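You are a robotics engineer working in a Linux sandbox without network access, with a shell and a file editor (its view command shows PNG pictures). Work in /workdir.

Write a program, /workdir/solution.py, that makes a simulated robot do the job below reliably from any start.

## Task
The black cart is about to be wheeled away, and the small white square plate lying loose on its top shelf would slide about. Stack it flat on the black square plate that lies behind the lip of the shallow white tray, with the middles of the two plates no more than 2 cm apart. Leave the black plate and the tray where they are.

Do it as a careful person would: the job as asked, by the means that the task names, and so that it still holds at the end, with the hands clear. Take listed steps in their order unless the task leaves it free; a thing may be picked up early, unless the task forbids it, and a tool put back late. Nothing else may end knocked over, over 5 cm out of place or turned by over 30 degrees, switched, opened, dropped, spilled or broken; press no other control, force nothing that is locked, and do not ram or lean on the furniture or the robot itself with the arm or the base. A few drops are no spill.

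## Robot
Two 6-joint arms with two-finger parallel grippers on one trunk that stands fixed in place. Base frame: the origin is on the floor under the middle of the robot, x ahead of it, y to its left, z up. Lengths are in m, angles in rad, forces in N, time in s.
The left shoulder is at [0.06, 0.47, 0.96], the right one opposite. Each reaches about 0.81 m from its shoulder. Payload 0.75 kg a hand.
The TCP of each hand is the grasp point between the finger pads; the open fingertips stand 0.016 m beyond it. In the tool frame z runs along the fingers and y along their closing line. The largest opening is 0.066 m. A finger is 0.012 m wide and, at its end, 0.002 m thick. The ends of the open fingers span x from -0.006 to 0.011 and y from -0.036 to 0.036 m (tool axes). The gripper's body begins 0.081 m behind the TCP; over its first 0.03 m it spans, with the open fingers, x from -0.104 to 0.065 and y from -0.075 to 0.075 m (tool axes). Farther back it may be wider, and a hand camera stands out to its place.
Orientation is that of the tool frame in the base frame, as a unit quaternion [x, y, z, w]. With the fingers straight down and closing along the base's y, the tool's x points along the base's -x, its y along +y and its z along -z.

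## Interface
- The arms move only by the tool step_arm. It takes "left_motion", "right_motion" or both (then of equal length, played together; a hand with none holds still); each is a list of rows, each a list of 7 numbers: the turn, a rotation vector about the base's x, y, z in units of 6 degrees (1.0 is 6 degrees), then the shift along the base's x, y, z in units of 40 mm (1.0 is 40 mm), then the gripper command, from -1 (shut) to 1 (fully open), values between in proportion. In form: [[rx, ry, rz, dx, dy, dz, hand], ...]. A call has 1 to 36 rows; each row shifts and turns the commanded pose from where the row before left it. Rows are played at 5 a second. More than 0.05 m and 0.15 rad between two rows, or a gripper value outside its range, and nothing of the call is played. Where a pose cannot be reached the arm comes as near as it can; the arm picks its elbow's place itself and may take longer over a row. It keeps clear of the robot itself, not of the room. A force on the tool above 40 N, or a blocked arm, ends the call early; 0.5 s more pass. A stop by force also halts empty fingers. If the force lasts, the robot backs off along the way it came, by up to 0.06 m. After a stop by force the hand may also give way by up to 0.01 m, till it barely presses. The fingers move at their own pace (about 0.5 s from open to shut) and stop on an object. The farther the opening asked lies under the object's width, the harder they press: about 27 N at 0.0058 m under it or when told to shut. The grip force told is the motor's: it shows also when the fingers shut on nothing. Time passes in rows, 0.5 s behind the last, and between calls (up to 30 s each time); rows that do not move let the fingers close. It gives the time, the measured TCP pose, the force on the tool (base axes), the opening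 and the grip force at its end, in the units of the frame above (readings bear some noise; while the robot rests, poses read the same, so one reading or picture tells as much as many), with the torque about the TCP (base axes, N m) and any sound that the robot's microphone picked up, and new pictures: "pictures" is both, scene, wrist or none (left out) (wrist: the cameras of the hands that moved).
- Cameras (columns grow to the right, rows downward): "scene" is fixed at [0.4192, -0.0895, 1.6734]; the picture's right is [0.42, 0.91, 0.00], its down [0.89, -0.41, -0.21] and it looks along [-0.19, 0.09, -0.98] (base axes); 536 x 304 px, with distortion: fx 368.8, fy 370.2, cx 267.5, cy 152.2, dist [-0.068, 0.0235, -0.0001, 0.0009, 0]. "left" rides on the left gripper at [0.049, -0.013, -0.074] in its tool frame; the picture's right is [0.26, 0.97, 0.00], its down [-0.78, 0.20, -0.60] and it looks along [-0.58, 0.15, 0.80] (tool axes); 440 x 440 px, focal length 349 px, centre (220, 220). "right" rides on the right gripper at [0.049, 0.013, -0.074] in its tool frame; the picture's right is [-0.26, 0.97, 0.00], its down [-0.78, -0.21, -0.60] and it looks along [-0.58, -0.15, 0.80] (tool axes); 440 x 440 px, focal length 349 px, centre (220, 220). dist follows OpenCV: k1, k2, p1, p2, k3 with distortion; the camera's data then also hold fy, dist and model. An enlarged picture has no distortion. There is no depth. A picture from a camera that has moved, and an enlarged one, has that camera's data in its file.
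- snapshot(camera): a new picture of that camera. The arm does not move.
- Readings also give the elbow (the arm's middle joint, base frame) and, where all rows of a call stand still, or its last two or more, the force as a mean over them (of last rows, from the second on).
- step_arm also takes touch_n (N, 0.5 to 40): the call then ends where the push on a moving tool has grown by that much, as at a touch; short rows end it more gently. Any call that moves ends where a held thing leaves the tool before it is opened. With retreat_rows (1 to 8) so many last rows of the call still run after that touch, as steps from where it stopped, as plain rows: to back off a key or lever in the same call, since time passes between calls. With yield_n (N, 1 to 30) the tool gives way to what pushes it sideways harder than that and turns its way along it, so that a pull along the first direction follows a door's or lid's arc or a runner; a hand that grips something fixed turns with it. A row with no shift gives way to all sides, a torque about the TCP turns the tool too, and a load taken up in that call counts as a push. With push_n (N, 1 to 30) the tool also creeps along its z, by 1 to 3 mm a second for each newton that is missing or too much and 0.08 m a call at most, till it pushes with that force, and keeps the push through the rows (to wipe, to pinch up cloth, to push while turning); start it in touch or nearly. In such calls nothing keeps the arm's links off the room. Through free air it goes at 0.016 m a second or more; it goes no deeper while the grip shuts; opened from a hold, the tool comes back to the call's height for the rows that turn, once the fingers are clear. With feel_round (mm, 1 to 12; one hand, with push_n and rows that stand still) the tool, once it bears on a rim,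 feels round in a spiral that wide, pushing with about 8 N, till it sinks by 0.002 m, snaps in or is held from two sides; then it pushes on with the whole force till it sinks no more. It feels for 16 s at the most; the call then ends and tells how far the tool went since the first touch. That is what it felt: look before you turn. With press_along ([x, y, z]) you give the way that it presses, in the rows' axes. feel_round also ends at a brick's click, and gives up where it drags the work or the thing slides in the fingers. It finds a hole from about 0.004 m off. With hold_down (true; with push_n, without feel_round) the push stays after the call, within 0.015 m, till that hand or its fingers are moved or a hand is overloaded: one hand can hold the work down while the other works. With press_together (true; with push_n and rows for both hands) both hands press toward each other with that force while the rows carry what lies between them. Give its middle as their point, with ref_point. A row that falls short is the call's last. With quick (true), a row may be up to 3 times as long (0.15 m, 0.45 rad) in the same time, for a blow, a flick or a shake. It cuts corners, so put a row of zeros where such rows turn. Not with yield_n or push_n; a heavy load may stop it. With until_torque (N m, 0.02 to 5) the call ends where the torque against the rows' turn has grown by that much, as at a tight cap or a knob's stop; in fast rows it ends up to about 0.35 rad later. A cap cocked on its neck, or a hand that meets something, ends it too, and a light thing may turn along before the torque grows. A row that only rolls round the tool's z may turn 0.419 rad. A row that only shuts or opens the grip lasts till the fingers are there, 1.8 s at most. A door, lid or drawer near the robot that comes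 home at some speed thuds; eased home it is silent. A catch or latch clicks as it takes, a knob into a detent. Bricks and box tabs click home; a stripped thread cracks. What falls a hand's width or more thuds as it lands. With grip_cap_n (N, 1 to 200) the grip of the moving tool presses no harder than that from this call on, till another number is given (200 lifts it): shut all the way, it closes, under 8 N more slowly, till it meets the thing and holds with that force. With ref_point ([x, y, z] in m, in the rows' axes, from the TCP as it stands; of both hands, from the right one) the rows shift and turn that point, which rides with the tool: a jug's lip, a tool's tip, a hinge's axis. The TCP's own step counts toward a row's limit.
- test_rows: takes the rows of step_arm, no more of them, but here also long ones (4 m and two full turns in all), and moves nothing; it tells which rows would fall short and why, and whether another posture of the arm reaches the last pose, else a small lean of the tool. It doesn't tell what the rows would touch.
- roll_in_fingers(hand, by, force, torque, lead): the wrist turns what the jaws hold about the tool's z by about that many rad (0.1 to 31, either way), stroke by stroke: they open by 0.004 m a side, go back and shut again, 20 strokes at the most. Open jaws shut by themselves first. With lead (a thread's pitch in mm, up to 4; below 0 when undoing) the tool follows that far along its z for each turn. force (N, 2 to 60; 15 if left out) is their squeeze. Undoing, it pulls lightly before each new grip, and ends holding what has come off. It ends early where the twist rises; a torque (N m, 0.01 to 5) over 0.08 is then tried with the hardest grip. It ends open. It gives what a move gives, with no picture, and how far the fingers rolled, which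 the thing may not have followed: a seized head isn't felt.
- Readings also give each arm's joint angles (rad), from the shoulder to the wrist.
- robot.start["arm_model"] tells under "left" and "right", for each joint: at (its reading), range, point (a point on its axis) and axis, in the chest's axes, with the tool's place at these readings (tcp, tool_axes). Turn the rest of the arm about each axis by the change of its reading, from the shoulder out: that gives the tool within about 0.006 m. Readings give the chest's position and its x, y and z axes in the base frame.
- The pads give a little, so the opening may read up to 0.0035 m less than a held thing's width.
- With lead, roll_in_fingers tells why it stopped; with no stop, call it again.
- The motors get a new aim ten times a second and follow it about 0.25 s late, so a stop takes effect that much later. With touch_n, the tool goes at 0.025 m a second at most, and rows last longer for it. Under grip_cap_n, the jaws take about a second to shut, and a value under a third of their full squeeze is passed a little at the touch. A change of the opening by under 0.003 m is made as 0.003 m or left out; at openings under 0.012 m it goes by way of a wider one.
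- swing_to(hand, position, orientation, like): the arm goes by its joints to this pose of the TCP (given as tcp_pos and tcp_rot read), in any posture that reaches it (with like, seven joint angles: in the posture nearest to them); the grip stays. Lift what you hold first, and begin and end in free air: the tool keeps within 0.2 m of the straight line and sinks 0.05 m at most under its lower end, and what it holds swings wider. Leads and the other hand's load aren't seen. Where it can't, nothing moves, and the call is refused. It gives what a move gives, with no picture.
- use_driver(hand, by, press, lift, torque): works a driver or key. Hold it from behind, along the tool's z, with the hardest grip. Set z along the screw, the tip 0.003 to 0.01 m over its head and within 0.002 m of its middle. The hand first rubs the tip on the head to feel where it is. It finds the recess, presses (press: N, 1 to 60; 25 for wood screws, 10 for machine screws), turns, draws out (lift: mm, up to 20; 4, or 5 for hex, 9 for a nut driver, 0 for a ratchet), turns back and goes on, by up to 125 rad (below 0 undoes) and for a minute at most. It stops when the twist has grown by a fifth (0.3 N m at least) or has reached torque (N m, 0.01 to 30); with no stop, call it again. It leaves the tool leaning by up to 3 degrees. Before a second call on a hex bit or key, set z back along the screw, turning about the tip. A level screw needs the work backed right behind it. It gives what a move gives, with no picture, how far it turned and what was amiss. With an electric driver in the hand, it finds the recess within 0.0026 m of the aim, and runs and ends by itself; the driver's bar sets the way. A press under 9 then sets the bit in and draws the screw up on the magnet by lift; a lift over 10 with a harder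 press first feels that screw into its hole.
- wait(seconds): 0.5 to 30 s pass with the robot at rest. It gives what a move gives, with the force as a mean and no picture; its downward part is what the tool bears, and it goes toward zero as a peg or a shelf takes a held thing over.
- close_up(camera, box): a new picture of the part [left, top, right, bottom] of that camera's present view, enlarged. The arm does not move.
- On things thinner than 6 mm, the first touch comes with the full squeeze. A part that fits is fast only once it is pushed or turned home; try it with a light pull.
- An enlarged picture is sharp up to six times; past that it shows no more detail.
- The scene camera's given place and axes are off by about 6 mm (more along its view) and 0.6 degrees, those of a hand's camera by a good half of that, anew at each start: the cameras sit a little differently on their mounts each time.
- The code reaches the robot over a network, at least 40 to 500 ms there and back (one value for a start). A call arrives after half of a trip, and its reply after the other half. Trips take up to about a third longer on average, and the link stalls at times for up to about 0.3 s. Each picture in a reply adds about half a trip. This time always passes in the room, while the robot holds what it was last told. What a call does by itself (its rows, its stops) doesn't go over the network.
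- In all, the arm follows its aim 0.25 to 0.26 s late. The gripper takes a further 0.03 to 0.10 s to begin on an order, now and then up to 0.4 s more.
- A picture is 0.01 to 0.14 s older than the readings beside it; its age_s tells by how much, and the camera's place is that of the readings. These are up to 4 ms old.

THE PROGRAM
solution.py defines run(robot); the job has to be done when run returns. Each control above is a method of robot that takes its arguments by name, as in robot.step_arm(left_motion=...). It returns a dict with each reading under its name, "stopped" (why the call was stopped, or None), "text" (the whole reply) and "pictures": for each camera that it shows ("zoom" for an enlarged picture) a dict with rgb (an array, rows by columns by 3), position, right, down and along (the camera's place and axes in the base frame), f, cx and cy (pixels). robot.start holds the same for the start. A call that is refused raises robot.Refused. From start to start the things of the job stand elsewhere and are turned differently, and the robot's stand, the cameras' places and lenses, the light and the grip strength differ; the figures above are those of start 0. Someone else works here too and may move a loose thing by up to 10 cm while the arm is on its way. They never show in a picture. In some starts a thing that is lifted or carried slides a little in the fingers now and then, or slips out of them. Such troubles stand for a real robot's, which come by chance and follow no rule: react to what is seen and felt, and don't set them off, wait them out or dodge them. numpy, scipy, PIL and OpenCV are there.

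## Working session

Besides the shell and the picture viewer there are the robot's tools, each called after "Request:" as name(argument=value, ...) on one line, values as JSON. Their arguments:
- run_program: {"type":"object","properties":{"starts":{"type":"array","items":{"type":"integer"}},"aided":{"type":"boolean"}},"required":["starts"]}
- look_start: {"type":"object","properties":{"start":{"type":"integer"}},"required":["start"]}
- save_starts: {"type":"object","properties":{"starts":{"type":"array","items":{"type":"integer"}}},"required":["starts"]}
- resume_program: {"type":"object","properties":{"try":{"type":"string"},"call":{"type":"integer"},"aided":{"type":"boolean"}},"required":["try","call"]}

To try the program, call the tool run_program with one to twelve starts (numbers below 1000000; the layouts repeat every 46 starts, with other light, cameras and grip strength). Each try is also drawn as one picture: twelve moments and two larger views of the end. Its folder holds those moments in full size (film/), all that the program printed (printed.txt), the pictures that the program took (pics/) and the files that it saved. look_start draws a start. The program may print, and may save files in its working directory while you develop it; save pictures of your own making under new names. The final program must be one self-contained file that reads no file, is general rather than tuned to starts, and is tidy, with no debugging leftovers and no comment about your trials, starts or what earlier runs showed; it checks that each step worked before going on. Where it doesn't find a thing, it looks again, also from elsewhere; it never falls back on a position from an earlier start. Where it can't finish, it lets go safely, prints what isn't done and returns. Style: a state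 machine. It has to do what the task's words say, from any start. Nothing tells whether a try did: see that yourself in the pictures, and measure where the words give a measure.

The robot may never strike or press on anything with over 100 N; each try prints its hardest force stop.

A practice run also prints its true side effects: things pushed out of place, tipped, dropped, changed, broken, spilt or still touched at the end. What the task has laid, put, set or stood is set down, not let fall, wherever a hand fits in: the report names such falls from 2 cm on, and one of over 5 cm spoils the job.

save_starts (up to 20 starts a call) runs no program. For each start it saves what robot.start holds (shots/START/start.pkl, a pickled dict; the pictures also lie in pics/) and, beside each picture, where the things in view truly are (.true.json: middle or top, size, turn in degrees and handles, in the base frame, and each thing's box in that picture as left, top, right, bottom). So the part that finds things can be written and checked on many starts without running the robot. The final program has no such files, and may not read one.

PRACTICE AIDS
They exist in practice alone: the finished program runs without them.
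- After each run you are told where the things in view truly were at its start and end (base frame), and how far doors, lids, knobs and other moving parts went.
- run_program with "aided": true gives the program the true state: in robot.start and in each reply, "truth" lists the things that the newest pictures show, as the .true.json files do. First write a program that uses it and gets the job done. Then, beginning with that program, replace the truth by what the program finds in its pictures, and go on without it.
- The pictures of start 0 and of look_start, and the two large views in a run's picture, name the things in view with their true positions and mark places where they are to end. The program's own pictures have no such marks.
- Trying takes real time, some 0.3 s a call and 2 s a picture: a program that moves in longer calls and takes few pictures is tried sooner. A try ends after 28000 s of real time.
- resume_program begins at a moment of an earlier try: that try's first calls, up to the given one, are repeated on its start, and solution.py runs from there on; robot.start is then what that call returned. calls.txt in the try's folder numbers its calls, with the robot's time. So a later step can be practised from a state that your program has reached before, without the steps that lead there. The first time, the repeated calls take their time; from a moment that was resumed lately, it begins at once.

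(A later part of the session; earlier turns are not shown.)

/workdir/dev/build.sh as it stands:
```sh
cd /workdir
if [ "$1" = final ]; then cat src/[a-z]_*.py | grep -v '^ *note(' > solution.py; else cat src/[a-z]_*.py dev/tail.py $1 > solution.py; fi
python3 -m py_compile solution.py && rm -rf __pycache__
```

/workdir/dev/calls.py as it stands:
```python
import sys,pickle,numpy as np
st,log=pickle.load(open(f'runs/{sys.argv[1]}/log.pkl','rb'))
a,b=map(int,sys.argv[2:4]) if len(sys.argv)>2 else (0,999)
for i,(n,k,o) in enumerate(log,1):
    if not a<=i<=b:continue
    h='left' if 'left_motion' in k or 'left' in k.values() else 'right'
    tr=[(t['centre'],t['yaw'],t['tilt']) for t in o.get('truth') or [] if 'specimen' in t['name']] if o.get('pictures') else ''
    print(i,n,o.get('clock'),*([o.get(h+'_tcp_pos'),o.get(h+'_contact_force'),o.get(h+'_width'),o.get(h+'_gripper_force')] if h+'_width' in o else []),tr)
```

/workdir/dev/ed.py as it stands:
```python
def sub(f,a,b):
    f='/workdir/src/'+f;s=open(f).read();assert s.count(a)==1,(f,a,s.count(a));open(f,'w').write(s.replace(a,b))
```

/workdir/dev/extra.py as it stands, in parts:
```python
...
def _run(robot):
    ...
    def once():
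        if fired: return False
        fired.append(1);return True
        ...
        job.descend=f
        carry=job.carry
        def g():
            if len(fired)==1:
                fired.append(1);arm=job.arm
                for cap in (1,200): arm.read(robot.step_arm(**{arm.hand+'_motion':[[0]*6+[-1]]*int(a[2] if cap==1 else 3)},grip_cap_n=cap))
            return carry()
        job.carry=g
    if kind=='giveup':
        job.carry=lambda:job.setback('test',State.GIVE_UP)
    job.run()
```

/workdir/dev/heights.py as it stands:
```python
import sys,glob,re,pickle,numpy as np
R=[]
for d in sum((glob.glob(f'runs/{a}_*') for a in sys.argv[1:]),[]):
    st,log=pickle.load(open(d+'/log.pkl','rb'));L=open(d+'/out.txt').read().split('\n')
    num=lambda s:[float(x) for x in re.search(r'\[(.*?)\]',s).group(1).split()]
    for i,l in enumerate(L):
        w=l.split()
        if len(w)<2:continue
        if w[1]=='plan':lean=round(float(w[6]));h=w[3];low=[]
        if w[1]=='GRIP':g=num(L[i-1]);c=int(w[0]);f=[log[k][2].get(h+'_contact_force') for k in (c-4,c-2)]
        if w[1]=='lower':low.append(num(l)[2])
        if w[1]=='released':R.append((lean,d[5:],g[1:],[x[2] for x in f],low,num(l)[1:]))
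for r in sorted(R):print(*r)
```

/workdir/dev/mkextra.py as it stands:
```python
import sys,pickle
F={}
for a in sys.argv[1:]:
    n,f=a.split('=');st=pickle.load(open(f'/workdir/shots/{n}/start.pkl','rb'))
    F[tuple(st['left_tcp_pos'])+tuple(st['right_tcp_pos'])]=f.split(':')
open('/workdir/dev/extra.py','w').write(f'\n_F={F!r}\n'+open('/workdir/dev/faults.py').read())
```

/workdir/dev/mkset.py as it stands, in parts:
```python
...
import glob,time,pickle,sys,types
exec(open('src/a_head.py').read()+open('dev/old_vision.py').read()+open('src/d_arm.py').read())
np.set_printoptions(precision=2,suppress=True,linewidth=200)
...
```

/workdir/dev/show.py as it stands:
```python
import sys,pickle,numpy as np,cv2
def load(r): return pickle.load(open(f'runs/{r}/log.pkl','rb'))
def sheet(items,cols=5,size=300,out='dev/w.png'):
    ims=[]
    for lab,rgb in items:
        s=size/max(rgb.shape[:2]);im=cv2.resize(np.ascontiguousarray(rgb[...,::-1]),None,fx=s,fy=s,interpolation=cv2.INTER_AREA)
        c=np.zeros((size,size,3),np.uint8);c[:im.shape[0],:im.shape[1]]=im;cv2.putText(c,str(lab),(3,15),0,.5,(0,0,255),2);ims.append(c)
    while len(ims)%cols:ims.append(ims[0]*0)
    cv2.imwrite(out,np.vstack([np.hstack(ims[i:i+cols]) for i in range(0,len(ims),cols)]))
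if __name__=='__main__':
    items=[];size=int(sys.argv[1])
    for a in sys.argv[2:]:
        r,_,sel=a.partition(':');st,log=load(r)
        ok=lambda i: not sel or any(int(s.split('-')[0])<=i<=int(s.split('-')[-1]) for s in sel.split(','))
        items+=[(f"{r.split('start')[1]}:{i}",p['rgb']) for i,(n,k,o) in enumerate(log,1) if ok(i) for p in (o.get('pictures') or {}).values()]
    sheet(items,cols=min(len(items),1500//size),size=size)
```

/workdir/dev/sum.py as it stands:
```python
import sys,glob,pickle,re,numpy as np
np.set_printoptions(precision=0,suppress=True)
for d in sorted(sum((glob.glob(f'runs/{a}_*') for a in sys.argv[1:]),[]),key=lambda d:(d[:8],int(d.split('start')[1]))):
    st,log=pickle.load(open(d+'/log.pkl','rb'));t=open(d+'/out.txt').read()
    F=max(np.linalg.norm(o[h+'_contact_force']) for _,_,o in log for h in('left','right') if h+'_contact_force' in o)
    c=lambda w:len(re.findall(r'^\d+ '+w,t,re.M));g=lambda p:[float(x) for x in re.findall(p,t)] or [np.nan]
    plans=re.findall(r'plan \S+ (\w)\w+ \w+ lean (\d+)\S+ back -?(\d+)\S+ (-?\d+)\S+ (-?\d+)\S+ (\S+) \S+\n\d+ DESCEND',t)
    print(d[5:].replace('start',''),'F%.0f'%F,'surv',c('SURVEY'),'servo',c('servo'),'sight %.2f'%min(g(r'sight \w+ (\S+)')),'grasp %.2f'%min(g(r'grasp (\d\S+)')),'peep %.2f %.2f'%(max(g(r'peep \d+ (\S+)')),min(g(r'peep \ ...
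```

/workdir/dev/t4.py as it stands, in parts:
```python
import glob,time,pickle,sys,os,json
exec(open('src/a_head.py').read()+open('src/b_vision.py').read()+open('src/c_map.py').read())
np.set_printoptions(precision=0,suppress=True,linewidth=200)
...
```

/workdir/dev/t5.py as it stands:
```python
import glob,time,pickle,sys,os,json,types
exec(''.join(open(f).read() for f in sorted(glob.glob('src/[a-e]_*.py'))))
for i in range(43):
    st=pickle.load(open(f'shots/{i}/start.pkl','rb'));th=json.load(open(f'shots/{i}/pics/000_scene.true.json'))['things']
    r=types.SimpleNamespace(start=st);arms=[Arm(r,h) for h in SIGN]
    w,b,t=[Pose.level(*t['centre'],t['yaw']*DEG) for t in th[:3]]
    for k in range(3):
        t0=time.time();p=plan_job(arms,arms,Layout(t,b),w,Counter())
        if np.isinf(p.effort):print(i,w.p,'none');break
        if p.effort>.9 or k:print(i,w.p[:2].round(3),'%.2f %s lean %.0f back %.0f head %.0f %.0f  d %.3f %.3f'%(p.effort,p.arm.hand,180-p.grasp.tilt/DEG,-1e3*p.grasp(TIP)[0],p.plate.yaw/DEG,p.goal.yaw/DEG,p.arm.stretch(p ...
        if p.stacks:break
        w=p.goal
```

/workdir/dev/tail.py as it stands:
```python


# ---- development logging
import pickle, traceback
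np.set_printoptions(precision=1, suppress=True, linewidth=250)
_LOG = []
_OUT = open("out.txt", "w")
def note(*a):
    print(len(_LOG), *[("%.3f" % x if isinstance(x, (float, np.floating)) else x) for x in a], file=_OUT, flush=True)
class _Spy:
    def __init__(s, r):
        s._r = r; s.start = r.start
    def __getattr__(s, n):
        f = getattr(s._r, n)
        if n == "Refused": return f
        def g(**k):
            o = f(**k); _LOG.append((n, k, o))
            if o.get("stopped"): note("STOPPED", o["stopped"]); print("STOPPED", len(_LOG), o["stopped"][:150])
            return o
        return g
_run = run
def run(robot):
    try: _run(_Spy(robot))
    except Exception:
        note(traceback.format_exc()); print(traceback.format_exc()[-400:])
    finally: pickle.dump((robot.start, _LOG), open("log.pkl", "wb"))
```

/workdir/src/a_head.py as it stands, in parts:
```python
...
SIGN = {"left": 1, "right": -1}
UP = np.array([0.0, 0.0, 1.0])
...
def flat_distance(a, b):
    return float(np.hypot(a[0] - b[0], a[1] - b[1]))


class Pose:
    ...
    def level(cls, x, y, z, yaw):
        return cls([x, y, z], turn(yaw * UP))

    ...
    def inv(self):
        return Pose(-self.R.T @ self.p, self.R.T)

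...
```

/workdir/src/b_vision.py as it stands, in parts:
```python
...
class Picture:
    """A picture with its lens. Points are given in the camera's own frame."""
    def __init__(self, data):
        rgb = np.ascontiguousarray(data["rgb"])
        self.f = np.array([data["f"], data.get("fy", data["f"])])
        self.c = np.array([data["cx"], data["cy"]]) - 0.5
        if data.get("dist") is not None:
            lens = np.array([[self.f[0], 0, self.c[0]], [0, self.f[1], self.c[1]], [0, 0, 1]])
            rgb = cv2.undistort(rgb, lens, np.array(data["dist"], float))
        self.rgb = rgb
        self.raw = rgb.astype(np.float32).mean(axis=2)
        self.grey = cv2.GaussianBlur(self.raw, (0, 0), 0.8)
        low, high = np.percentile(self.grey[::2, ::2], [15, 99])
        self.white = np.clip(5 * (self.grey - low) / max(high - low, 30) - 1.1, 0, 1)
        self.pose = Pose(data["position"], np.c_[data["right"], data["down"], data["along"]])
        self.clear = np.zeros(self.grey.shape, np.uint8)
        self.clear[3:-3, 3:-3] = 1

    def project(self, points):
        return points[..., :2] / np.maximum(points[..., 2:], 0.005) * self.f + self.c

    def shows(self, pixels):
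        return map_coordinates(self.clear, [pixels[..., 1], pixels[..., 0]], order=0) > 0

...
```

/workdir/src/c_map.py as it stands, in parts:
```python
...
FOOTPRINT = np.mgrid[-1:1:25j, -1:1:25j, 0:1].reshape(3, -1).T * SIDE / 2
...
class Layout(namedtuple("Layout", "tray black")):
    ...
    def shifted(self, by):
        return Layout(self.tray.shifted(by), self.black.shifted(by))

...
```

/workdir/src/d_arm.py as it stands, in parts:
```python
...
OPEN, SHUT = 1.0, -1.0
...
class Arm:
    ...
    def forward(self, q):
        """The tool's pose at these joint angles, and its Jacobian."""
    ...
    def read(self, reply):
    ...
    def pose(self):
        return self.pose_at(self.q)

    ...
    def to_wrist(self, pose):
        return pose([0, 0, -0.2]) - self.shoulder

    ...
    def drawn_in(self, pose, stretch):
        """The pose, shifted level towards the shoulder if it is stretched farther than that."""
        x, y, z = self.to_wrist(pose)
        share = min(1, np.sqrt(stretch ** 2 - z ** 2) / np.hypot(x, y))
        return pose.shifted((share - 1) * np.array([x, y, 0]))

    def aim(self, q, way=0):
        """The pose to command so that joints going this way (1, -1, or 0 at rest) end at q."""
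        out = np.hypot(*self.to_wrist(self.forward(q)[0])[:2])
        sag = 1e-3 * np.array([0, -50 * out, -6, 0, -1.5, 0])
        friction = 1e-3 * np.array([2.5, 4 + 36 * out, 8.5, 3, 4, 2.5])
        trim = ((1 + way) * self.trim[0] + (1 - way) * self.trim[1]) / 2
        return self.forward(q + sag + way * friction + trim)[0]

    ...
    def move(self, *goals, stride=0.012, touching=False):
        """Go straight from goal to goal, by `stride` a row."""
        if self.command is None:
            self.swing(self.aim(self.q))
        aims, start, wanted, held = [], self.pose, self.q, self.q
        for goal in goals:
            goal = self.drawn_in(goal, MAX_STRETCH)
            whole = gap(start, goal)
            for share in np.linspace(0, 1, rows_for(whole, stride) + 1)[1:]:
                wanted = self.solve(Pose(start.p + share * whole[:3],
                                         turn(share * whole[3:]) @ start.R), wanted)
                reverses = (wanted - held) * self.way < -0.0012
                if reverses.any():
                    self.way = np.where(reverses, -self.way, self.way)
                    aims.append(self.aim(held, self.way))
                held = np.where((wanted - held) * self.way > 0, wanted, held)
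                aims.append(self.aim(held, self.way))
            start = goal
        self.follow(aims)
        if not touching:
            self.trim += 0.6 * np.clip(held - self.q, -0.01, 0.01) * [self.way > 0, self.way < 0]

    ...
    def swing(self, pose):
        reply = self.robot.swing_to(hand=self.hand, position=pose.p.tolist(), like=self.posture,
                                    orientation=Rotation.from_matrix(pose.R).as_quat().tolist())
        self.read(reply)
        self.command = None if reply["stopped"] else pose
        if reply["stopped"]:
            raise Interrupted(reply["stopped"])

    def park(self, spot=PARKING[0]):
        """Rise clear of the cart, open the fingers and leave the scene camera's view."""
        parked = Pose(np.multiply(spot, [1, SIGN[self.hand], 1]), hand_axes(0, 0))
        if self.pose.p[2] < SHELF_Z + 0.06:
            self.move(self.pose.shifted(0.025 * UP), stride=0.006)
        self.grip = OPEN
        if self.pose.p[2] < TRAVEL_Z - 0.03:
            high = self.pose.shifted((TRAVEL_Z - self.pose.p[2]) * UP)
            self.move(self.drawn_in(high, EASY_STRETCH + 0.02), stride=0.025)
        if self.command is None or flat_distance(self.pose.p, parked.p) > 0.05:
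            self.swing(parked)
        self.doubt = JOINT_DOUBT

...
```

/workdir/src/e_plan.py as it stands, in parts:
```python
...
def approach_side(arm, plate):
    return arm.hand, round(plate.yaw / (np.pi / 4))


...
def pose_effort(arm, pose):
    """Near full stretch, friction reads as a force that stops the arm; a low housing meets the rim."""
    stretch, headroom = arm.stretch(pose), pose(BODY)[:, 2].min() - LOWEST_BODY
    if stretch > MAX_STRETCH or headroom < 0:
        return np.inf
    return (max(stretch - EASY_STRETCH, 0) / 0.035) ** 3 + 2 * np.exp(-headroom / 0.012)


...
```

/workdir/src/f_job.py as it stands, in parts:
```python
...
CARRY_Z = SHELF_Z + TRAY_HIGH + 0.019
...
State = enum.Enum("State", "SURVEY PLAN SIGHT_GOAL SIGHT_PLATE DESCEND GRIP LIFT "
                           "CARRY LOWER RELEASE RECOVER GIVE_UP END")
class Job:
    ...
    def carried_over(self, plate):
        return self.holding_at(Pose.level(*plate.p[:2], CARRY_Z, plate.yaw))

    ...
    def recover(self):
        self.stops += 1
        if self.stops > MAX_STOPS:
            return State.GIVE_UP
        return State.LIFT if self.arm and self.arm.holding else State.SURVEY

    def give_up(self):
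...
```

```bash
cd /workdir && python3 dev/sum.py 015; python3 dev/heights.py 015
```

```text
015_0 F25 surv 2 servo 3 sight 0.95 grasp 0.85 peep 0.23 129.06 bare 0.05 [-2.2  1.3  6. ] ['r 20 0 91 93 0.539'] []
015_4 F30 surv 5 servo 9 sight 0.76 grasp 0.80 peep 0.31 88.97 bare 0.21 [-2.6  8.7  6. ] ['r 40 15 90 82 0.567', 'r 40 8 86 82 0.562', 'r 40 8 86 82 0.562', 'r 36 8 -3 2 0.558'] ['24 stop left the tool', '35 SETBACK the fingers do not get down beside the white plate', '47 SETBACK the fingers do not get down beside the white plate']
015_5 F25 surv 2 servo 4 sight 0.94 grasp 0.84 peep 0.26 121.78 bare 0.03 [ 1.1 -1.1  6. ] ['l 10 0 -88 -88 0.383'] []
015_8 F31 surv 4 servo 9 sight 0.88 grasp 0.80 peep 0.29 115.56 bare 0.11 [ 0.9 -2.8  6. ] ['l 40 15 -3 -45 0.567', 'r 40 15 46 12 0.565', 'r 40 15 32 12 0.563'] ['61 stop left the tool']
015_9 F20 surv 1 servo 3 sight 0.94 grasp 0.85 peep nan nan bare 0.98 [-56.5 146.   -4. ] ['r 0 0 2 2 0.496'] ['21 SETBACK test']
015_13 F30 surv 3 servo 7 sight 0.88 grasp 0.81 peep 0.19 103.69 bare 0.09 [-2.9  0.3  6. ] ['r 40 15 88 2 0.573', 'r 36 8 35 2 0.541'] ['24 stop left the tool']
015_21 F26 surv 4 servo 9 sight 0.86 grasp 0.83 peep 0.34 97.65 bare 0.18 [ 0.6 -0.6  6. ] ['l 32 0 -3 -45 0.535', 'r 40 8 47 11 0.547', 'r 40 8 19 11 0.532'] ['48 stop left the tool']
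015_22 F24 surv 3 servo 6 sight 0.94 grasp 0.86 peep 0.43 86.39 bare 0.02 [-0.4 -0.9  6. ] ['l 20 0 -0 2 0.376', 'l 20 0 -88 -88 0.517'] []
015_23 F21 surv 3 servo 7 sight 0.95 grasp 0.86 peep 0.41 119.54 bare 0.14 [-0.4 -1.3  6. ] ['r 10 0 86 92 0.525', 'r 0 0 89 92 0.458'] []
015_30 F20 surv 3 servo 6 sight 0.87 grasp 0.84 peep 0.19 119.23 bare 0.05 [-1.8 -1.4  6. ] ['l 20 0 0 2 0.380', 'l 20 0 -90 -88 0.437'] ['25 stop left the tool']
015_33 F38 surv 4 servo 12 sight 0.87 grasp 0.79 peep 0.34 78.64 bare 0.19 [ 3.2 -1.4  6. ] ['l 36 15 -2 -45 0.550', 'r 40 15 45 20 0.578', 'r 45 15 31 20 0.581'] ['52 stop left the tool']
015_37 F29 surv 4 servo 11 sight 0.89 grasp 0.81 peep 0.20 112.76 bare 0.12 [ 0.4 -1.3  6. ] ['l 26 0 -0 -45 0.539', 'r 36 8 44 12 0.554', 'r 40 8 33 2 0.555'] ['52 stop left the tool']
0 015_start23 [0.1, -0.7] [5.3, 8.0] [1.2, 1.1] [-1.0, 1.2]
10 015_start23 [0.3, -0.4] [1.0, 9.4] [1.0, 0.8] [-0.2, 0.7]
10 015_start5 [0.2, 0.3] [4.7, 6.3] [2.0, 1.2, 1.0] [0.6, 2.8]
20 015_start0 [1.1, -0.2] [-2.5, 7.3] [0.3, 0.2] [-0.4, -0.0]
20 015_start22 [-0.3, -0.8] [0.0, 5.9] [1.8, 1.6] [-0.2, 2.6]
20 015_start22 [0.6, -0.0] [1.9, 6.6] [2.7, 2.7] [1.1, 2.9]
20 015_start30 [1.2, -0.3] [2.2, 5.3] [1.3, 0.7, 0.5] [0.1, 0.7]
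26 015_start37 [1.7, -0.3] [-5.8, 3.5] [0.5, 0.3] [-0.7, 0.7]
32 015_start21 [-1.8, 0.3] [-1.1, 6.1] [4.3, 4.2] [0.4, 4.4]
36 015_start13 [-0.2, -0.8] [-2.1, 6.1] [1.7, 1.6] [0.1, 1.9]
36 015_start33 [1.8, -0.0] [-4.6, 7.2] [2.2, 1.7] [0.0, 1.9]
36 015_start4 [2.9, 0.5] [7.7, 7.5] [0.8, 0.6] [2.2, 1.1]
40 015_start21 [-0.1, -0.1] [0.2, 5.5] [1.4, 4.1, 0.3, 0.2] [1.6, 0.2]
40 015_start37 [0.2, 0.4] [-0.1, 7.2] [0.7, 0.2, 0.2] [0.6, 0.4]
40 015_start8 [0.5, -0.1] [-1.1, 8.0] [2.1, 0.7, 0.5] [0.1, 0.3]
40 015_start8 [0.7, 0.2] [-0.4, 7.2] [4.9, 4.2, 4.3] [1.8, 4.5]
45 015_start33 [-0.0, -0.5] [-1.2, -2.0] [2.0, 2.0] [-1.2, 6.6]
```

```bash
cd /workdir && sed -n 32,125p runs/015_start4/out.txt | grep -v 'PLAN\|plan' | cut -c1-100; python3 dev/show.py 375 015_start4:29-35,58-80
```

```text
24 SURVEY
29 tray scene 0.721
30 black 0.813 1.006
30 white 0.860
30 white at [-32.5  86.   -4. ] 0.000 False
30 SIGHT_GOAL
30 SIGHT_PLATE
33 sight False 0.908 [17.6 -3.4 -1.3 -5.1 -0.2 -0.6] 1.000
33 DESCEND
35 sight False 0.779 [-0.1  1.2 -0.5  0.2  1.   1.3] 1.000
35 SETBACK the fingers do not get down beside the white plate
35 SURVEY
39 tray scene 0.722
40 black 0.818 0.995
40 white 0.860
40 white at [-32.5  86.   -4. ] 0.000 False
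40 SIGHT_GOAL
40 SIGHT_PLATE
43 sight False 0.919 [17.4 -3.9 -1.3 -5.   0.  -0.5] 1.000
43 DESCEND
45 sight False 0.820 [ 0.2  1.1 -0.2  0.4  0.6  1.1] 1.000
45 servo [-20.3  -1.8  25.8] [-0.9 -0.2 -1.6]
47 sight False 0.764 [ 0.4 -1.5  0.2  0.9  0.2  0.1] 1.000
47 SETBACK the fingers do not get down beside the white plate
47 SURVEY
51 tray scene 0.721
52 black 0.816 0.994
52 white 0.860
52 white at [-32.5  86.   -4. ] 0.000 False
52 SIGHT_GOAL
52 SIGHT_PLATE
55 sight False 0.993 [ 18.6 -12.5  -1.6  -0.4   0.9  -0.4] 1.000
55 DESCEND
57 sight False 0.972 [ 0.6  0.5  0.3 -0.  -0.1 -0.2] 1.000
57 servo [-22.    3.1  20.5] [0.7 0.2 0.7]
59 sight False 0.976 [-0.1  0.1 -0.2 -0.   0.   0. ] 1.000
59 servo [-0.3  1.3 11.4] [ 0.2  0.2 -0.1]
61 sight False 0.943 [ 0.4 -2.   0.3 -0.  -0.1 -0.1] 1.000
61 servo [0.3 3.  3.1] [ 0.1 -0.1  0.3]
63 sight False 0.923 [ 0.1  0.1 -0.2 -0.1 -0.  -0. ] 1.000
63 servo [0.6 3.  1.4] [ 0.1 -0.3  0.6]
65 sight False 0.915 [-0.1 -0.3  0.1  0.1  0.1 -0. ] 1.000
65 servo [0.7 2.9 0.5] [-0.2 -0.5  0.8]
65 GRIP
66 width 0.059
66 LIFT
68 grasp 0.796 [ 1.1  3.3  0.2 -0.4 -0.2  0.7]
68 CARRY
70 grasp 0.832 [-0.5 -0.1  0.2  0.1  0.1  0.1]
70 peep 12723 0.311 5784 88.971
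70 LOWER
72 lower 0.001 [ 0.6 -0.2  0.8] [-0.  -0.3 -0.1]
73 lower -0.001 [1.2 1.9 0.6] [ 0.2 -0.6  0.3]
73 RELEASE
75 released [1.7 2.2 1.1]
75 SURVEY
79 tray scene 0.797
80 black 0.158 0.214
80 white 0.554
80 on tray 0.987
80 white at [-2.6  8.7  6. ] 0.000 False
```

View /workdir/dev/w.png

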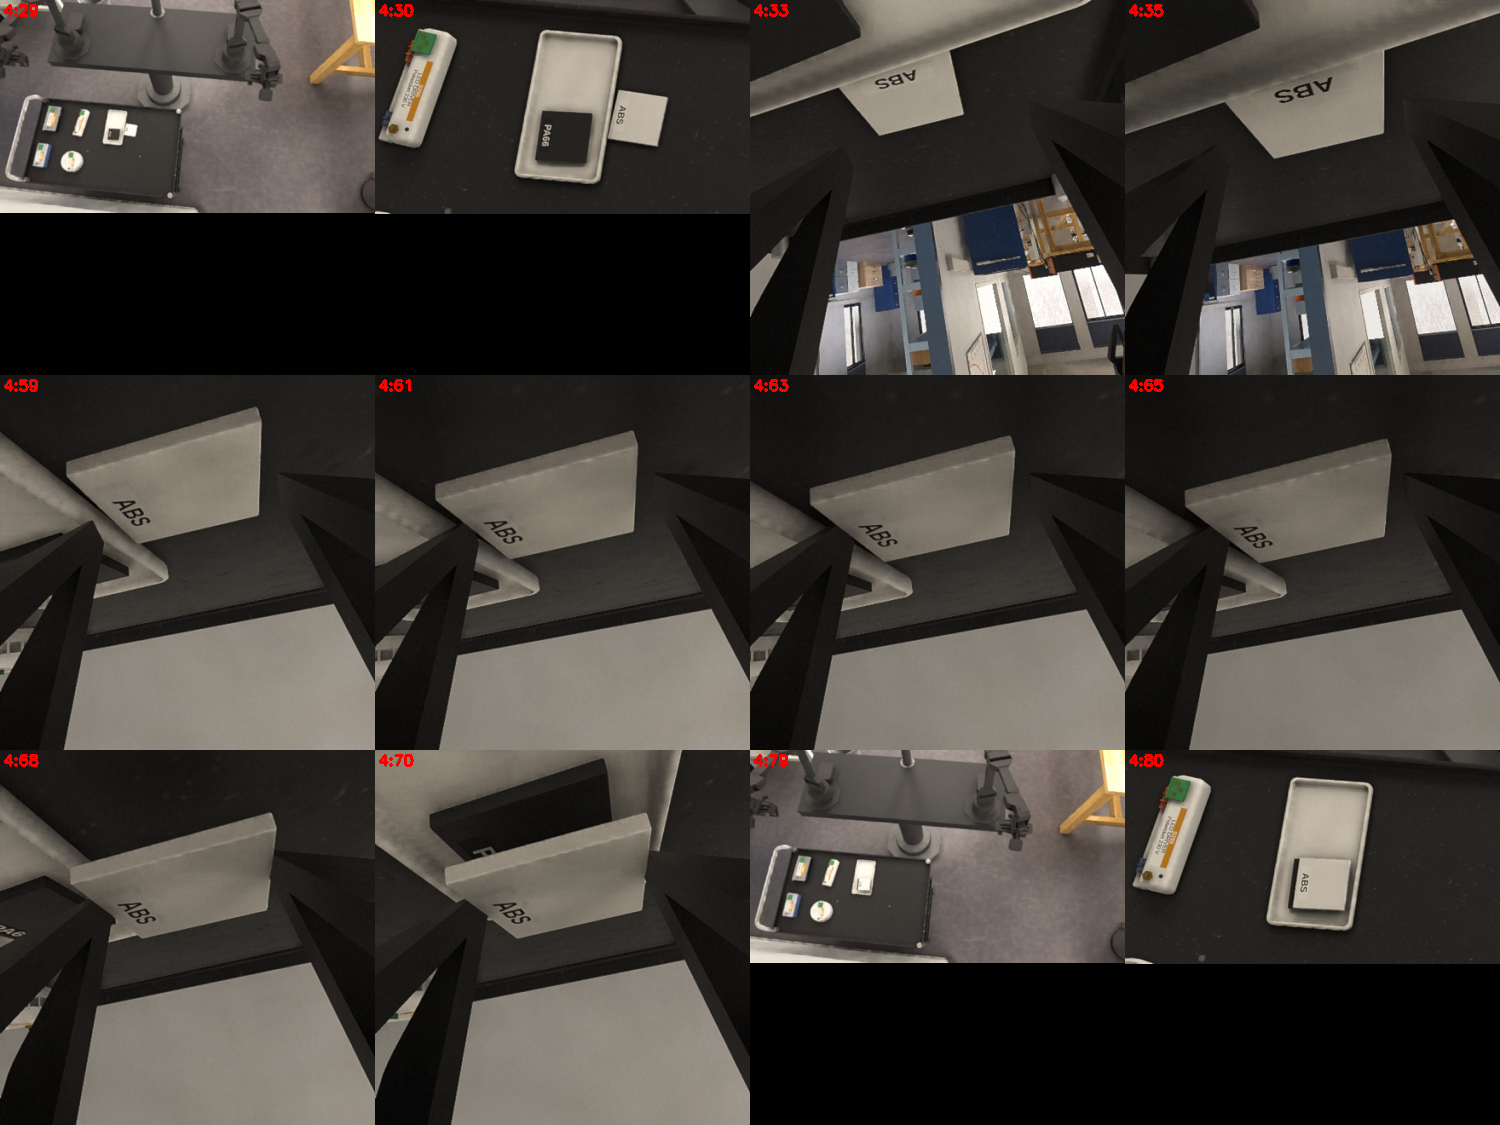

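```bash
cd /workdir && cat > dev/t11.py <<'EOF'
import glob,time,pickle,sys,os,json,types
exec(''.join(open(f).read() for f in sorted(glob.glob('src/[a-z]_*.py'))))
W={};B={}
for d in sorted(glob.glob('runs/01[1345]_*')+glob.glob('runs/00[89]_*')):
    st,log=pickle.load(open(d+'/log.pkl','rb'));n=d.split('start')[1]
    for i,(_,k,o) in enumerate(log,1):
        for h in SIGN:
            if h not in o['pictures']:continue
            p=Picture(o['pictures'][h]);low,high=np.percentile(p.grey[::2,::2],[15,99])
            T=[t for t in o['truth'] if t['name']=='plastic specimen']
            for t in T:
                dark=t['centre'][2]==.857
                if dark and (len(T)==2 and flat_distance(T[0]['centre'],T[1]['centre'])<.13):continue
                if flat_distance(t['centre'],p.pose.p)>.13 or p.pose.p[2]>1.05:continue
                px=p.project(p.pose.inv(np.array(t['centre'])+FOOTPRINT*.5))
                if p.shows(px).mean()<.9 or abs(px[:,0].mean()-220)>60 or px[:,1].mean()>240:continue
                g=np.median(map_coordinates(p.grey,px.T[::-1],order=0));r=((g-low)/(high-low),d[5:],i,round(g),round(low),round(high))
                D=B if dark else W;D[n,h]=(max if dark else min)(D.get((n,h),r),r)
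for r in sorted(W.values())[:8]:print('W %.2f'%r[0],*r[1:])
print('dimmest',sorted(r[3:] for r in W.values())[:6])
for r in sorted(B.values())[-8:]:print('B %.2f'%r[0],*r[1:])
EOF
python3 dev/t11.py
```

```text
W 0.40 013_start10 35 113 20 254
W 0.41 015_start13 21 104 20 224
W 0.41 013_start2 42 120 26 253
W 0.44 015_start4 47 127 26 254
W 0.49 015_start37 46 118 22 218
W 0.49 009_start26 29 124 27 227
W 0.49 014_start6 37 123 22 228
W 0.53 015_start33 44 127 25 220
dimmest [(104, 20, 224), (113, 20, 254), (118, 22, 218), (120, 26, 253), (123, 22, 228), (124, 27, 227)]
B 0.06 014_start25 9 49 37 254
B 0.06 015_start22 7 42 32 200
B 0.06 015_start30 7 44 35 206
B 0.06 009_start31 9 54 42 240
B 0.06 014_start12 7 38 28 193
B 0.06 014_start16 22 46 32 249
B 0.06 011_start0 9 44 33 208
B 0.07 015_start8 14 48 36 193
```

```bash
cd /workdir && PYTHONPATH=dev python3 -B - <<'EOF'
from ed import sub
sub('b_vision.py','max(high - low, 30) - 1.1, 0, 1)','max(high - low, 30) - 0.75, 0, 1)')
EOF
grep -rhi "stopped in\|commanded pose" runs/*/*.txt | cut -c1-260 | sort | uniq | head; cat dev/t6.py | head -40; timeout 500 python3 dev/t6.py 1 | tail -15
```

```text
34 STOPPED stopped in row 9 (left hand): the held thing left the tool; the commanded pose is now the measured one
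34 stop stopped in row 9 (left hand): the held thing left the tool; the commanded pose is now the measured one
STOPPED 34 stopped in row 9 (left hand): the held thing left the tool; the commanded pose is now the measured one
go left t 68.3 cmd [0.4  0.1  0.85] err mm [-0.1  2.2 81. ] rot [1.5 0.7 0.2] F [1.1, -0.2, -1.3] w 0.066 0.1 stopped in row 1 (left hand): the force on the tool changed by as much as was asked; the commanded pose now lies on the row's line, as far along as th
go left t 68.5 cmd [0.4  0.1  0.85] err mm [-0.4  2.4 81.3] rot [1.5 0.9 0.1] F [1.4, -1.3, 0.0] w 0.066 0.1 stopped in row 1 (left hand): the force on the tool changed by as much as was asked; the commanded pose now lies on the row's line, as far along as the
go left t 70.1 cmd [0.4  0.1  0.85] err mm [ 2.3  2.5 84. ] rot [1.1 0.9 0.2] F [-5.0, 6.2, -4.5] w 0.066 0.0 stopped in row 1 (left hand): the force on the tool changed by as much as was asked; the commanded pose now lies on the row's line, as far along as th
stopped in row 1 (left hand): the force on the tool changed by as much as was asked; the commanded pose now lies on the row's line, as far along as the tool got
import glob,time,pickle,sys,types
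from multiprocessing import Pool
sys.path.insert(0,'dev');from show import sheet
exec(''.join(open(f).read() for f in sorted(glob.glob('src/[a-e]_*.py'))))
np.set_printoptions(precision=2,suppress=True,linewidth=200);cv2.setNumThreads(1)
D=pickle.load(open('dev/set.pkl','rb'))
def draw(pic,pose):
    im=pic.rgb.copy();c=pic.project(pose(PLATE_CORNERS))
    for a in range(8):
        for s in np.linspace(0,1,14):cv2.circle(im,tuple((c[a]+s*(c[NEXT_CORNER[a]]-c[a])).round().astype(int).tolist()),1,(0,255,0) if a<4 else (255,0,0),-1)
    return im
def one(j):
    v=D[j];T=Pose(*v['tool']);mt=Pose(*v['mount']);cam=T@mt;w,b=v['truth'][0],v['truth'][1]
    rng=np.random.default_rng(j)
    if v['width']<.065:kind,t,sp='held',w,[12,12,5,10,10,5]
    elif w['centre'][2]>.854:kind,t,sp='fallen',w,[25,25,10,20,20,20]
    elif flat_distance(w['centre'],T.p)<flat_distance(b['centre'],T.p):kind,t,sp='white',w,[30,30,15,6,6,12]
    else:kind,t,sp='black',b,[30,30,15,6,6,12]
    P=Pose.level(*t['centre'],t['yaw']*DEG);pic=Picture(v['data']);pic.hide_fingers(mt,v['width'])
    vis=pic.shows(pic.project((cam.inv@P)(np.vstack([PLATE_CORNERS,(PLATE_CORNERS+PLATE_CORNERS[NEXT_CORNER])/2])))).mean()
    n=rng.uniform(-.7,.7,6)*sp
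    if kind=='fallen':n[3:5]=0
    t0=time.time();f=PlateFinder(pic).find(cam.inv@P@Pose([0,0,0]).nudged(n),sp,kind=='black');W=cam@f.pose
    e=np.r_[1e3*(W.p-P.p),W.tilt/DEG-t['tilt'],wrap(W.yaw-P.yaw,np.pi/2)/DEG]
    return kind,e,f.score,vis,time.time()-t0,f"{v['run'][:3]}_{v['run'][9:]}:{v['i']}",draw(pic,f.pose)
R=Pool(2).map(one,range(0,len(D),int(sys.argv[1])))
for kind in('white','black','held','fallen'):
    r=[x for x in R if x[0]==kind and x[3]>.6];E=np.abs([x[1] for x in r])
    print(kind,len(r),'p50',np.median(E,0),'p90',np.percentile(E,90,axis=0),'max',E.max(0),'score',np.percentile([x[2] for x in r],[0,5,50]),'t %.2f'%np.mean([x[4] for x in r]))
R=sorted([x for x in R if x[3]>.6],key=lambda x:-np.abs(x[1]/[1,1,1,.5,.5]).max())[:12]
for x in R:print(x[5],x[0],x[1],'%.2f %.2f'%x[2:4])
sheet([(x[5],x[6]) for x in R],cols=4,size=375)
black 119 p50 [0.4  0.5  0.62 0.28 0.08] p90 [1.09 1.36 1.59 0.55 0.21] max [3.54 3.03 4.06 1.15 0.45] score [0.86 0.88 0.95] t 0.41
held 46 p50 [0.36 0.35 0.27 0.27 0.12] p90 [1.02 0.89 0.63 0.53 0.43] max [1.68 2.03 2.51 1.13 1.39] score [0.72 0.82 0.87] t 0.43
fallen 65 p50 [0.56 0.55 0.62 0.43 0.35] p90 [1.64 2.14 1.8  0.85 0.51] max [2.97 4.62 2.18 2.77 1.16] score [0.85 0.9  0.99] t 0.44
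008_7:29 fallen [ 0.76 -3.31 -0.09  2.77  0.82] 0.87 0.88
009_25:29 fallen [-2.97  4.62 -2.13  0.99  1.16] 0.89 0.81
009_15:7 black [-0.22 -0.03 -4.06  0.69  0.17] 0.95 1.00
009_15:29 fallen [ 0.9  -3.87 -1.88 -0.68 -0.43] 0.99 0.88
009_31:31 fallen [ 0.47 -0.26 -0.07 -1.82  0.49] 0.97 1.00
009_15:9 black [-0.24  0.56 -3.57  0.59  0.04] 0.96 1.00
006_6:22 black [ 3.54 -1.61 -1.97  0.44 -0.07] 0.86 0.88
009_25:31 fallen [-2.25  3.4  -0.98  0.66  0.89] 0.90 0.88
009_25:27 fallen [ 0.29  3.13  0.61  0.47 -0.05] 0.99 1.00
006_27:21 black [ 2.69 -3.03 -2.96  0.13 -0.09] 0.92 1.00
009_31:7 black [-0.41  0.35 -2.98  0.75  0.01] 0.96 1.00
006_6:23 black [ 2.82 -0.62 -1.07  0.27 -0.03] 0.91 1.00
```

```bash
cd /workdir && PYTHONPATH=dev python3 -B - <<'EOF'
from ed import sub
sub('f_job.py','''        return State.LIFT if self.arm and self.arm.holding else State.SURVEY
''','''        if self.arm and self.arm.holding:
            return State.LIFT
        if self.arm and self.arm.grip == OPEN:
            self.misses[approach_side(self.arm, self.white)] += 1
        return State.SURVEY
''')
s=open('/workdir/dev/faults.py').read()
s=s.replace("    if kind=='giveup':","""    if kind in('far','farheld'):
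        name='descend' if kind=='far' else 'carry';orig=getattr(job,name)
        def f():
            if once():
                arm=job.arm;w=arm.to_wrist(arm.pose)*[1,1,0]
                arm.move(arm.drawn_in(arm.pose.shifted(w*.5),a[0]),stride=.006)
                arm.move(arm.pose.shifted(.01*UP),stride=.005)
            return orig()
        setattr(job,name,f)
    if kind=='giveup':""")
open('/workdir/dev/faults.py','w').write(s)
EOF
python3 dev/mkextra.py 4=far:0.598 13=farheld:0.598 25=farheld:0.59 16=far:0.59 && sh dev/build.sh dev/extra.py
```

```text
(no output)
```

Request:
run_program(starts=[4,13,25,16], aided=true)

```text
start 4: the program ran to its end; ended at 70 s after 36 calls; force stops 0; side effects: none; picture: runs/016_start4/film.png
truly, at the start (base frame, m): plastic specimen middle [0.511, 0.02, 0.853], turned 0.0 degrees; plastic specimen middle [0.569, -0.13, 0.857], turned 2.0 degrees; specimen tray middle [0.531, -0.13, 0.856], turned 0.0 degrees; led driver middle [0.526, -0.314, 0.869], turned -8.0 degrees; power supply middle [0.521, -0.47, 0.871], turned -2.0 degrees
truly, at the end (base frame, m): plastic specimen middle [0.571, -0.128, 0.863], turned -8.0 degrees; plastic specimen middle [0.573, -0.128, 0.857], turned 3.0 degrees; specimen tray middle [0.531, -0.127, 0.856], turned 0.0 degrees; power supply middle [0.521, -0.468, 0.871], turned -2.0 degrees; led driver middle [0.526, -0.311, 0.869], turned -8.0 degrees

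start 13: the program ran to its end; ended at 84 s after 52 calls; force stops 5, the hardest at 40 N; side effects: none; picture: runs/016_start13/film.png
truly, at the start (base frame, m): plastic specimen middle [0.522, 0.02, 0.853], turned 0.0 degrees; plastic specimen middle [0.58, -0.13, 0.857], turned 2.0 degrees; specimen tray middle [0.542, -0.13, 0.856], turned 0.0 degrees; led driver middle [0.537, -0.314, 0.869], turned -8.0 degrees; power supply middle [0.532, -0.47, 0.871], turned -2.0 degrees
truly, at the end (base frame, m): plastic specimen middle [0.581, -0.129, 0.863], turned -88.0 degrees; plastic specimen middle [0.58, -0.128, 0.857], turned 2.0 degrees; specimen tray middle [0.542, -0.128, 0.856], turned 0.0 degrees; power supply middle [0.532, -0.468, 0.871], turned -2.0 degrees; led driver middle [0.537, -0.312, 0.869], turned -8.0 degrees
STOPPED 24 stopped in row 5 (right hand): the force on the tool passed its limit at 40 N (the readings are from after the stop); the commanded pose is now the me
STOPPED 26 stopped in row 3 (right hand): the force on the tool passed its limit at 40 N (the readings are from after the stop); the commanded pose is now the me
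STOPPED 28 stopped in row 2 (right hand): the force on the tool passed its limit at 40 N (the readings are from after the stop); the commanded pose is now the me
STOPPED 32 stopped in row 3 (right hand): the force on the tool passed its limit at 40 N (the readings are from after the stop); the commanded pose is now the me
STOPPED 36 stopped in row 3 (right hand): the force on the tool passed its limit at 40 N (the readings are from after the stop); the commanded pose is now the me

start 25: the program ran to its end; ended at 55 s after 35 calls; force stops 0; side effects: none; picture: runs/016_start25/film.png
truly, at the start (base frame, m): plastic specimen middle [0.493, 0.02, 0.853], turned 0.0 degrees; plastic specimen middle [0.551, -0.13, 0.857], turned 2.0 degrees; specimen tray middle [0.513, -0.13, 0.856], turned 0.0 degrees; led driver middle [0.508, -0.314, 0.869], turned -8.0 degrees; power supply middle [0.503, -0.47, 0.871], turned -2.0 degrees; smoke sensor middle [0.71, -0.316, 0.872], turned 3.0 degrees
truly, at the end (base frame, m): plastic specimen middle [0.551, -0.129, 0.863], turned -8.0 degrees; plastic specimen middle [0.551, -0.13, 0.857], turned 2.0 degrees; specimen tray middle [0.513, -0.13, 0.856], turned 0.0 degrees; power supply middle [0.503, -0.47, 0.871], turned -2.0 degrees; led driver middle [0.508, -0.313, 0.869], turned -8.0 degrees; relay box middle [0.696, -0.48, 0.875], turned 0.0 degrees

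start 16: the program ran to its end; ended at 62 s after 42 calls; force stops 0; side effects: none; picture: runs/016_start16/film.png
truly, at the start (base frame, m): plastic specimen middle [0.481, 0.02, 0.853], turned 0.0 degrees; plastic specimen middle [0.539, -0.13, 0.857], turned 2.0 degrees; specimen tray middle [0.501, -0.13, 0.856], turned 0.0 degrees; led driver middle [0.496, -0.314, 0.869], turned -8.0 degrees; power supply middle [0.491, -0.47, 0.871], turned -2.0 degrees; smoke sensor middle [0.698, -0.316, 0.872], turned 3.0 degrees; relay box middle [0.684, -0.48, 0.875], turned 0.0 degrees
truly, at the end (base frame, m): plastic specimen middle [0.539, -0.128, 0.863], turned 2.0 degrees; plastic specimen middle [0.539, -0.129, 0.857], turned 2.0 degrees; specimen tray middle [0.501, -0.129, 0.856], turned 0.0 degrees; power supply middle [0.491, -0.469, 0.871], turned -2.0 degrees; led driver middle [0.496, -0.313, 0.869], turned -8.0 degrees; relay box middle [0.684, -0.48, 0.875], turned 0.0 degrees
```

```bash
cd /workdir && python3 dev/sum.py 016
```

```text
016_4 F36 surv 2 servo 3 sight 0.93 grasp 0.82 peep 0.26 94.06 bare 0.16 [-1.4 -1.5  6. ] ['r 40 15 90 82 0.567'] []
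016_13 F38 surv 2 servo 3 sight 0.92 grasp 0.82 peep 0.18 95.81 bare 0.05 [-2.  -0.1  6. ] ['r 40 15 88 2 0.572'] ['24 stop stopped in row 5 (right hand): the force on the tool passed its limit', '26 stop stopped in row 3 (right hand): the force on the tool passed its limit', '28 stop stopped in row 2 (right hand): the force on the tool passed its limit', '32 stop stopped in row 3 (right hand): the force on the tool passed its limit', '36 stop stopped in row 3 (right hand): the force on the tool passed its limit']
016_16 F33 surv 2 servo 6 sight 0.94 grasp 0.83 peep 0.27 110.94 bare 0.02 [ 0.3 -0.9  6. ] ['r 36 8 91 92 0.561'] []
016_25 F35 surv 2 servo 3 sight 0.93 grasp 0.83 peep 0.30 119.84 bare 0.10 [-1.4  0.2  6. ] ['r 40 8 90 82 0.562'] []
```

```bash
cd /workdir && python3 dev/calls.py 016_start13 20 46 | cut -c1-110; grep STOPPED runs/016_start13/out.txt | head -2; python3 - <<'EOF'
import pickle
st,log=pickle.load(open('/workdir/runs/016_start13/log.pkl','rb'));print(log[23][2]['text'][:900]);print(list(log[23][2]))
EOF
```

```text
20 step_arm 38.2 [0.5257, -0.0023, 0.9024] [-4.0, -3.2, -9.1] 0.0589 23.9 
21 snapshot None [([0.522, 0.022, 0.88], 1.0, 0), ([0.58, -0.128, 0.857], 2.0, 0), ([0.542, -0.128, 0.856], 0.
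22 step_arm 40.8 [0.5427, 0.0106, 0.9025] [-31.6, -21.4, -2.1] 0.0589 23.9 
23 step_arm 42.5 [0.5421, 0.0101, 0.9142] [-5.0, -4.1, -9.5] 0.0589 24.1 
24 step_arm 44.2 [0.5418, 0.0068, 0.9051] [-29.2, -20.9, -3.3] 0.0589 24.0 
25 swing_to 45.1 [0.5412, 0.0071, 0.9061] [-21.8, -15.2, -4.5] 0.0589 24.6 
26 step_arm 46.4 [0.5416, 0.006, 0.9015] [-17.8, -12.1, -2.5] 0.0589 24.1 
27 swing_to 47.3 [0.541, 0.0066, 0.9065] [-26.5, -17.4, -3.9] 0.0589 24.4 
28 step_arm 48.5 [0.5415, 0.0053, 0.9019] [-15.4, -10.6, -1.5] 0.0589 24.1 
29 swing_to 49.4 [0.5417, 0.0054, 0.905] [-2.6, -2.5, -1.5] 0.0589 23.8 
30 step_arm 50.5 [0.5414, 0.0055, 0.9028] [17.0, 11.9, -3.3] 0.0589 23.8 
31 snapshot None [([0.539, 0.029, 0.88], -1.0, 0), ([0.58, -0.128, 0.857], 2.0, 0), ([0.542, -0.128, 0.856], 0
32 step_arm 52.4 [0.5402, 0.0051, 0.9017] [0.8, 1.0, -0.1] 0.0589 23.7 
33 swing_to 53.3 [0.5396, 0.005, 0.9018] [-20.7, -14.0, -4.8] 0.0589 23.8 
34 step_arm 54.6 [0.5394, 0.0053, 0.9019] [17.6, 11.8, -4.5] 0.0589 24.0 
35 snapshot None [([0.537, 0.029, 0.879], -1.0, 0), ([0.58, -0.128, 0.857], 2.0, 0), ([0.542, -0.128, 0.856], 
36 step_arm 56.6 [0.5399, 0.0042, 0.908] [-28.4, -18.6, -3.3] 0.0589 23.9 
37 swing_to 57.5 [0.5393, 0.0045, 0.9093] [-16.6, -12.5, -4.8] 0.0589 24.6 
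38 step_arm 58.8 [0.5396, 0.0039, 0.9051] [-17.4, -11.8, 0.2] 0.0589 24.5 
39 snapshot None [([0.537, 0.027, 0.881], -1.0, 0), ([0.58, -0.128, 0.857], 2.0, 0), ([0.542, -0.128, 0.856], 
40 step_arm 67.5 [0.5546, -0.1173, 0.8947] [-14.2, -14.7, -0.2] 0.0589 24.1 
41 step_arm 69.2 [0.5566, -0.1328, 0.8926] [-14.3, -15.9, -0.4] 0.0589 24.1 
42 snapshot None [([0.581, -0.13, 0.879], -88.0, 0), ([0.58, -0.128, 0.857], 2.0, 0), ([0.542, -0.128, 0.856],
43 step_arm 71.7 [0.5556, -0.1331, 0.8814] [4.5, 5.9, 6.1] 0.0589 23.6 
44 step_arm 73.0 [0.5562, -0.1329, 0.877] [2.1, 3.9, 7.3] 0.0589 24.3 
45 step_arm 74.1 [0.5566, -0.1329, 0.8768] [3.1, 3.5, 7.8] 0.0589 24.0 
46 step_arm 75.2 [0.5566, -0.1328, 0.877] [-4.8, -4.4, -2.0] 0.0589 23.9 
24 STOPPED stopped in row 5 (right hand): the force on the tool passed its limit at 40 N (the readings are from after the stop); the commanded pose is now the measured one
26 STOPPED stopped in row 3 (right hand): the force on the tool passed its limit at 40 N (the readings are from after the stop); the commanded pose is now the measured one
clock: 44.2
left_tcp_pos: [0.3349, 0.5518, 1.113]
left_tcp_rot: [-0.001, 1.0, -0.002, -0.009]
left_contact_force: [3.4, 0.4, 5.3]
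left_moment: [0.03, 0.38, 0.06]
left_width: 0.066
left_gripper_force: 0.2
left_joint angles: [-0.29, -0.215, 0.0, 1.628, -0.002, 1.747, -0.288]
left_elbow: [0.0542, 0.4682, 1.266]
right_tcp_pos: [0.5418, 0.0068, 0.9051]
right_tcp_rot: [-0.65, 0.667, 0.254, 0.261]
right_contact_force: [-29.2, -20.9, -3.3]
right_moment: [0.22, -0.21, -0.26]
right_width: 0.0589
right_gripper_force: 24.0
right_joint angles: [0.621, 1.028, 0.0, 0.581, 0.644, 1.119, -1.091]
right_elbow: [0.294, -0.3029, 1.0641]
right joints allow a turn about the tool's z of: [4.014, -1.92]
chest position: [-0.0001, 0.0001, 0.96]
chest axes: [[1.0, 0.0, 0.0], [0.0, 1.0, 0.0], [0.0, 0.0, 1.0]]
stops so far: 1, the hardest at 40 N
stopped in row 5 (right hand): the force on the tool passed its limit a
['stopped', 'text', 'clock', 'left_tcp_pos', 'left_tcp_rot', 'left_contact_force', 'left_moment', 'left_width', 'left_gripper_force', 'left_joint angles', 'left_elbow', 'right_tcp_pos', 'right_tcp_rot', 'right_contact_force', 'right_moment', 'right_width', 'right_gripper_force', 'right_joint angles', 'right_elbow', "right joints allow a turn about the tool's z of", 'chest position', 'chest axes', 'stops so far', 'stopped in row 5 (right hand)', 'truth', 'pictures']
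```

```bash
cd /workdir && PYTHONPATH=dev python3 -B - <<'EOF'
from ed import sub
sub('e_plan.py','/ 0.035) ** 3','/ 0.036) ** 4')
sub('f_job.py','Pose.level(*plate.p[:2], CARRY_Z, plate.yaw)','Pose.level(*plate.p[:2], max(plate.p[2], CARRY_Z), plate.yaw)')
sub('d_arm.py','''            self.swing(self.aim(self.q))
''','''            self.regain_command()
''')
sub('d_arm.py','''    def park(self''','''    def regain_command(self):
        """Rows are steps from the commanded pose, so after a stop that has to be known again."""
        try:
            self.swing(self.aim(self.q))
        except self.robot.Refused:
            self.command = self.forward(self.q)[0]

    def park(self''')
EOF
python3 dev/t5.py
```

```text
4 [0.511 0.02 ] 6.72 right lean 40 back 15 head 90 82  d 0.567 0.528 0.45s True
7 [0.4   0.104] 2.17 left lean 36 back 0 head -90 -78  d 0.423 0.548 0.02s True
8 [0.564 0.02 ] 15.93 left lean 40 back 15 head 0 -45  d 0.575 0.542 0.45s False
8 [0.566 0.002] 3.51 right lean 40 back 8 head 45 2  d 0.551 0.540 0.31s True
10 [0.376 0.07 ] 1.06 right lean 32 back 0 head 90 92  d 0.538 0.478 0.02s True
13 [0.522 0.02 ] 8.26 left lean 36 back 15 head 0 -45  d 0.558 0.539 0.43s False
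13 [ 0.527 -0.016] 1.37 right lean 32 back 0 head 45 2  d 0.545 0.536 0.02s True
15 [ 0.513 -0.03 ] 2.18 right lean 36 back 8 head 0 2  d 0.549 0.481 0.02s True
16 [0.481 0.02 ] 3.03 right lean 36 back 8 head 90 92  d 0.557 0.533 0.43s True
19 [0.366 0.07 ] 1.00 right lean 32 back 0 head 90 92  d 0.532 0.470 0.02s True
21 [0.533 0.07 ] 8.02 left lean 32 back 0 head 0 -45  d 0.545 0.541 0.43s False
21 [0.538 0.034] 3.81 right lean 40 back 8 head 45 12  d 0.554 0.535 0.17s True
25 [0.493 0.02 ] 4.13 right lean 40 back 8 head 90 92  d 0.558 0.538 0.44s True
26 [0.439 0.02 ] 1.20 right lean 32 back 0 head 90 92  d 0.541 0.504 0.02s True
33 [0.569 0.07 ] 14.77 left lean 36 back 8 head 0 -45  d 0.554 0.547 0.44s False
33 [0.574 0.034] 8.83 right lean 40 back 15 head 45 20  d 0.572 0.548 0.17s True
36 [0.4   0.047] 1.06 right lean 32 back 0 head 90 92  d 0.535 0.485 0.02s True
37 [0.503 0.07 ] 5.82 left lean 26 back 0 head 0 -45  d 0.540 0.541 0.43s False
37 [0.508 0.034] 2.26 right lean 36 back 8 head 45 2  d 0.547 0.539 0.02s True
38 [0.508 0.07 ] 6.24 left lean 26 back 8 head 0 -45  d 0.538 0.536 0.43s False
38 [0.513 0.034] 2.53 right lean 36 back 8 head 45 2  d 0.550 0.543 0.16s True
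39 [0.473 0.02 ] 2.42 right lean 36 back 8 head 90 92  d 0.551 0.525 0.01s True
```

```bash
cd /workdir && sh dev/build.sh
```

```text
(no output)
```

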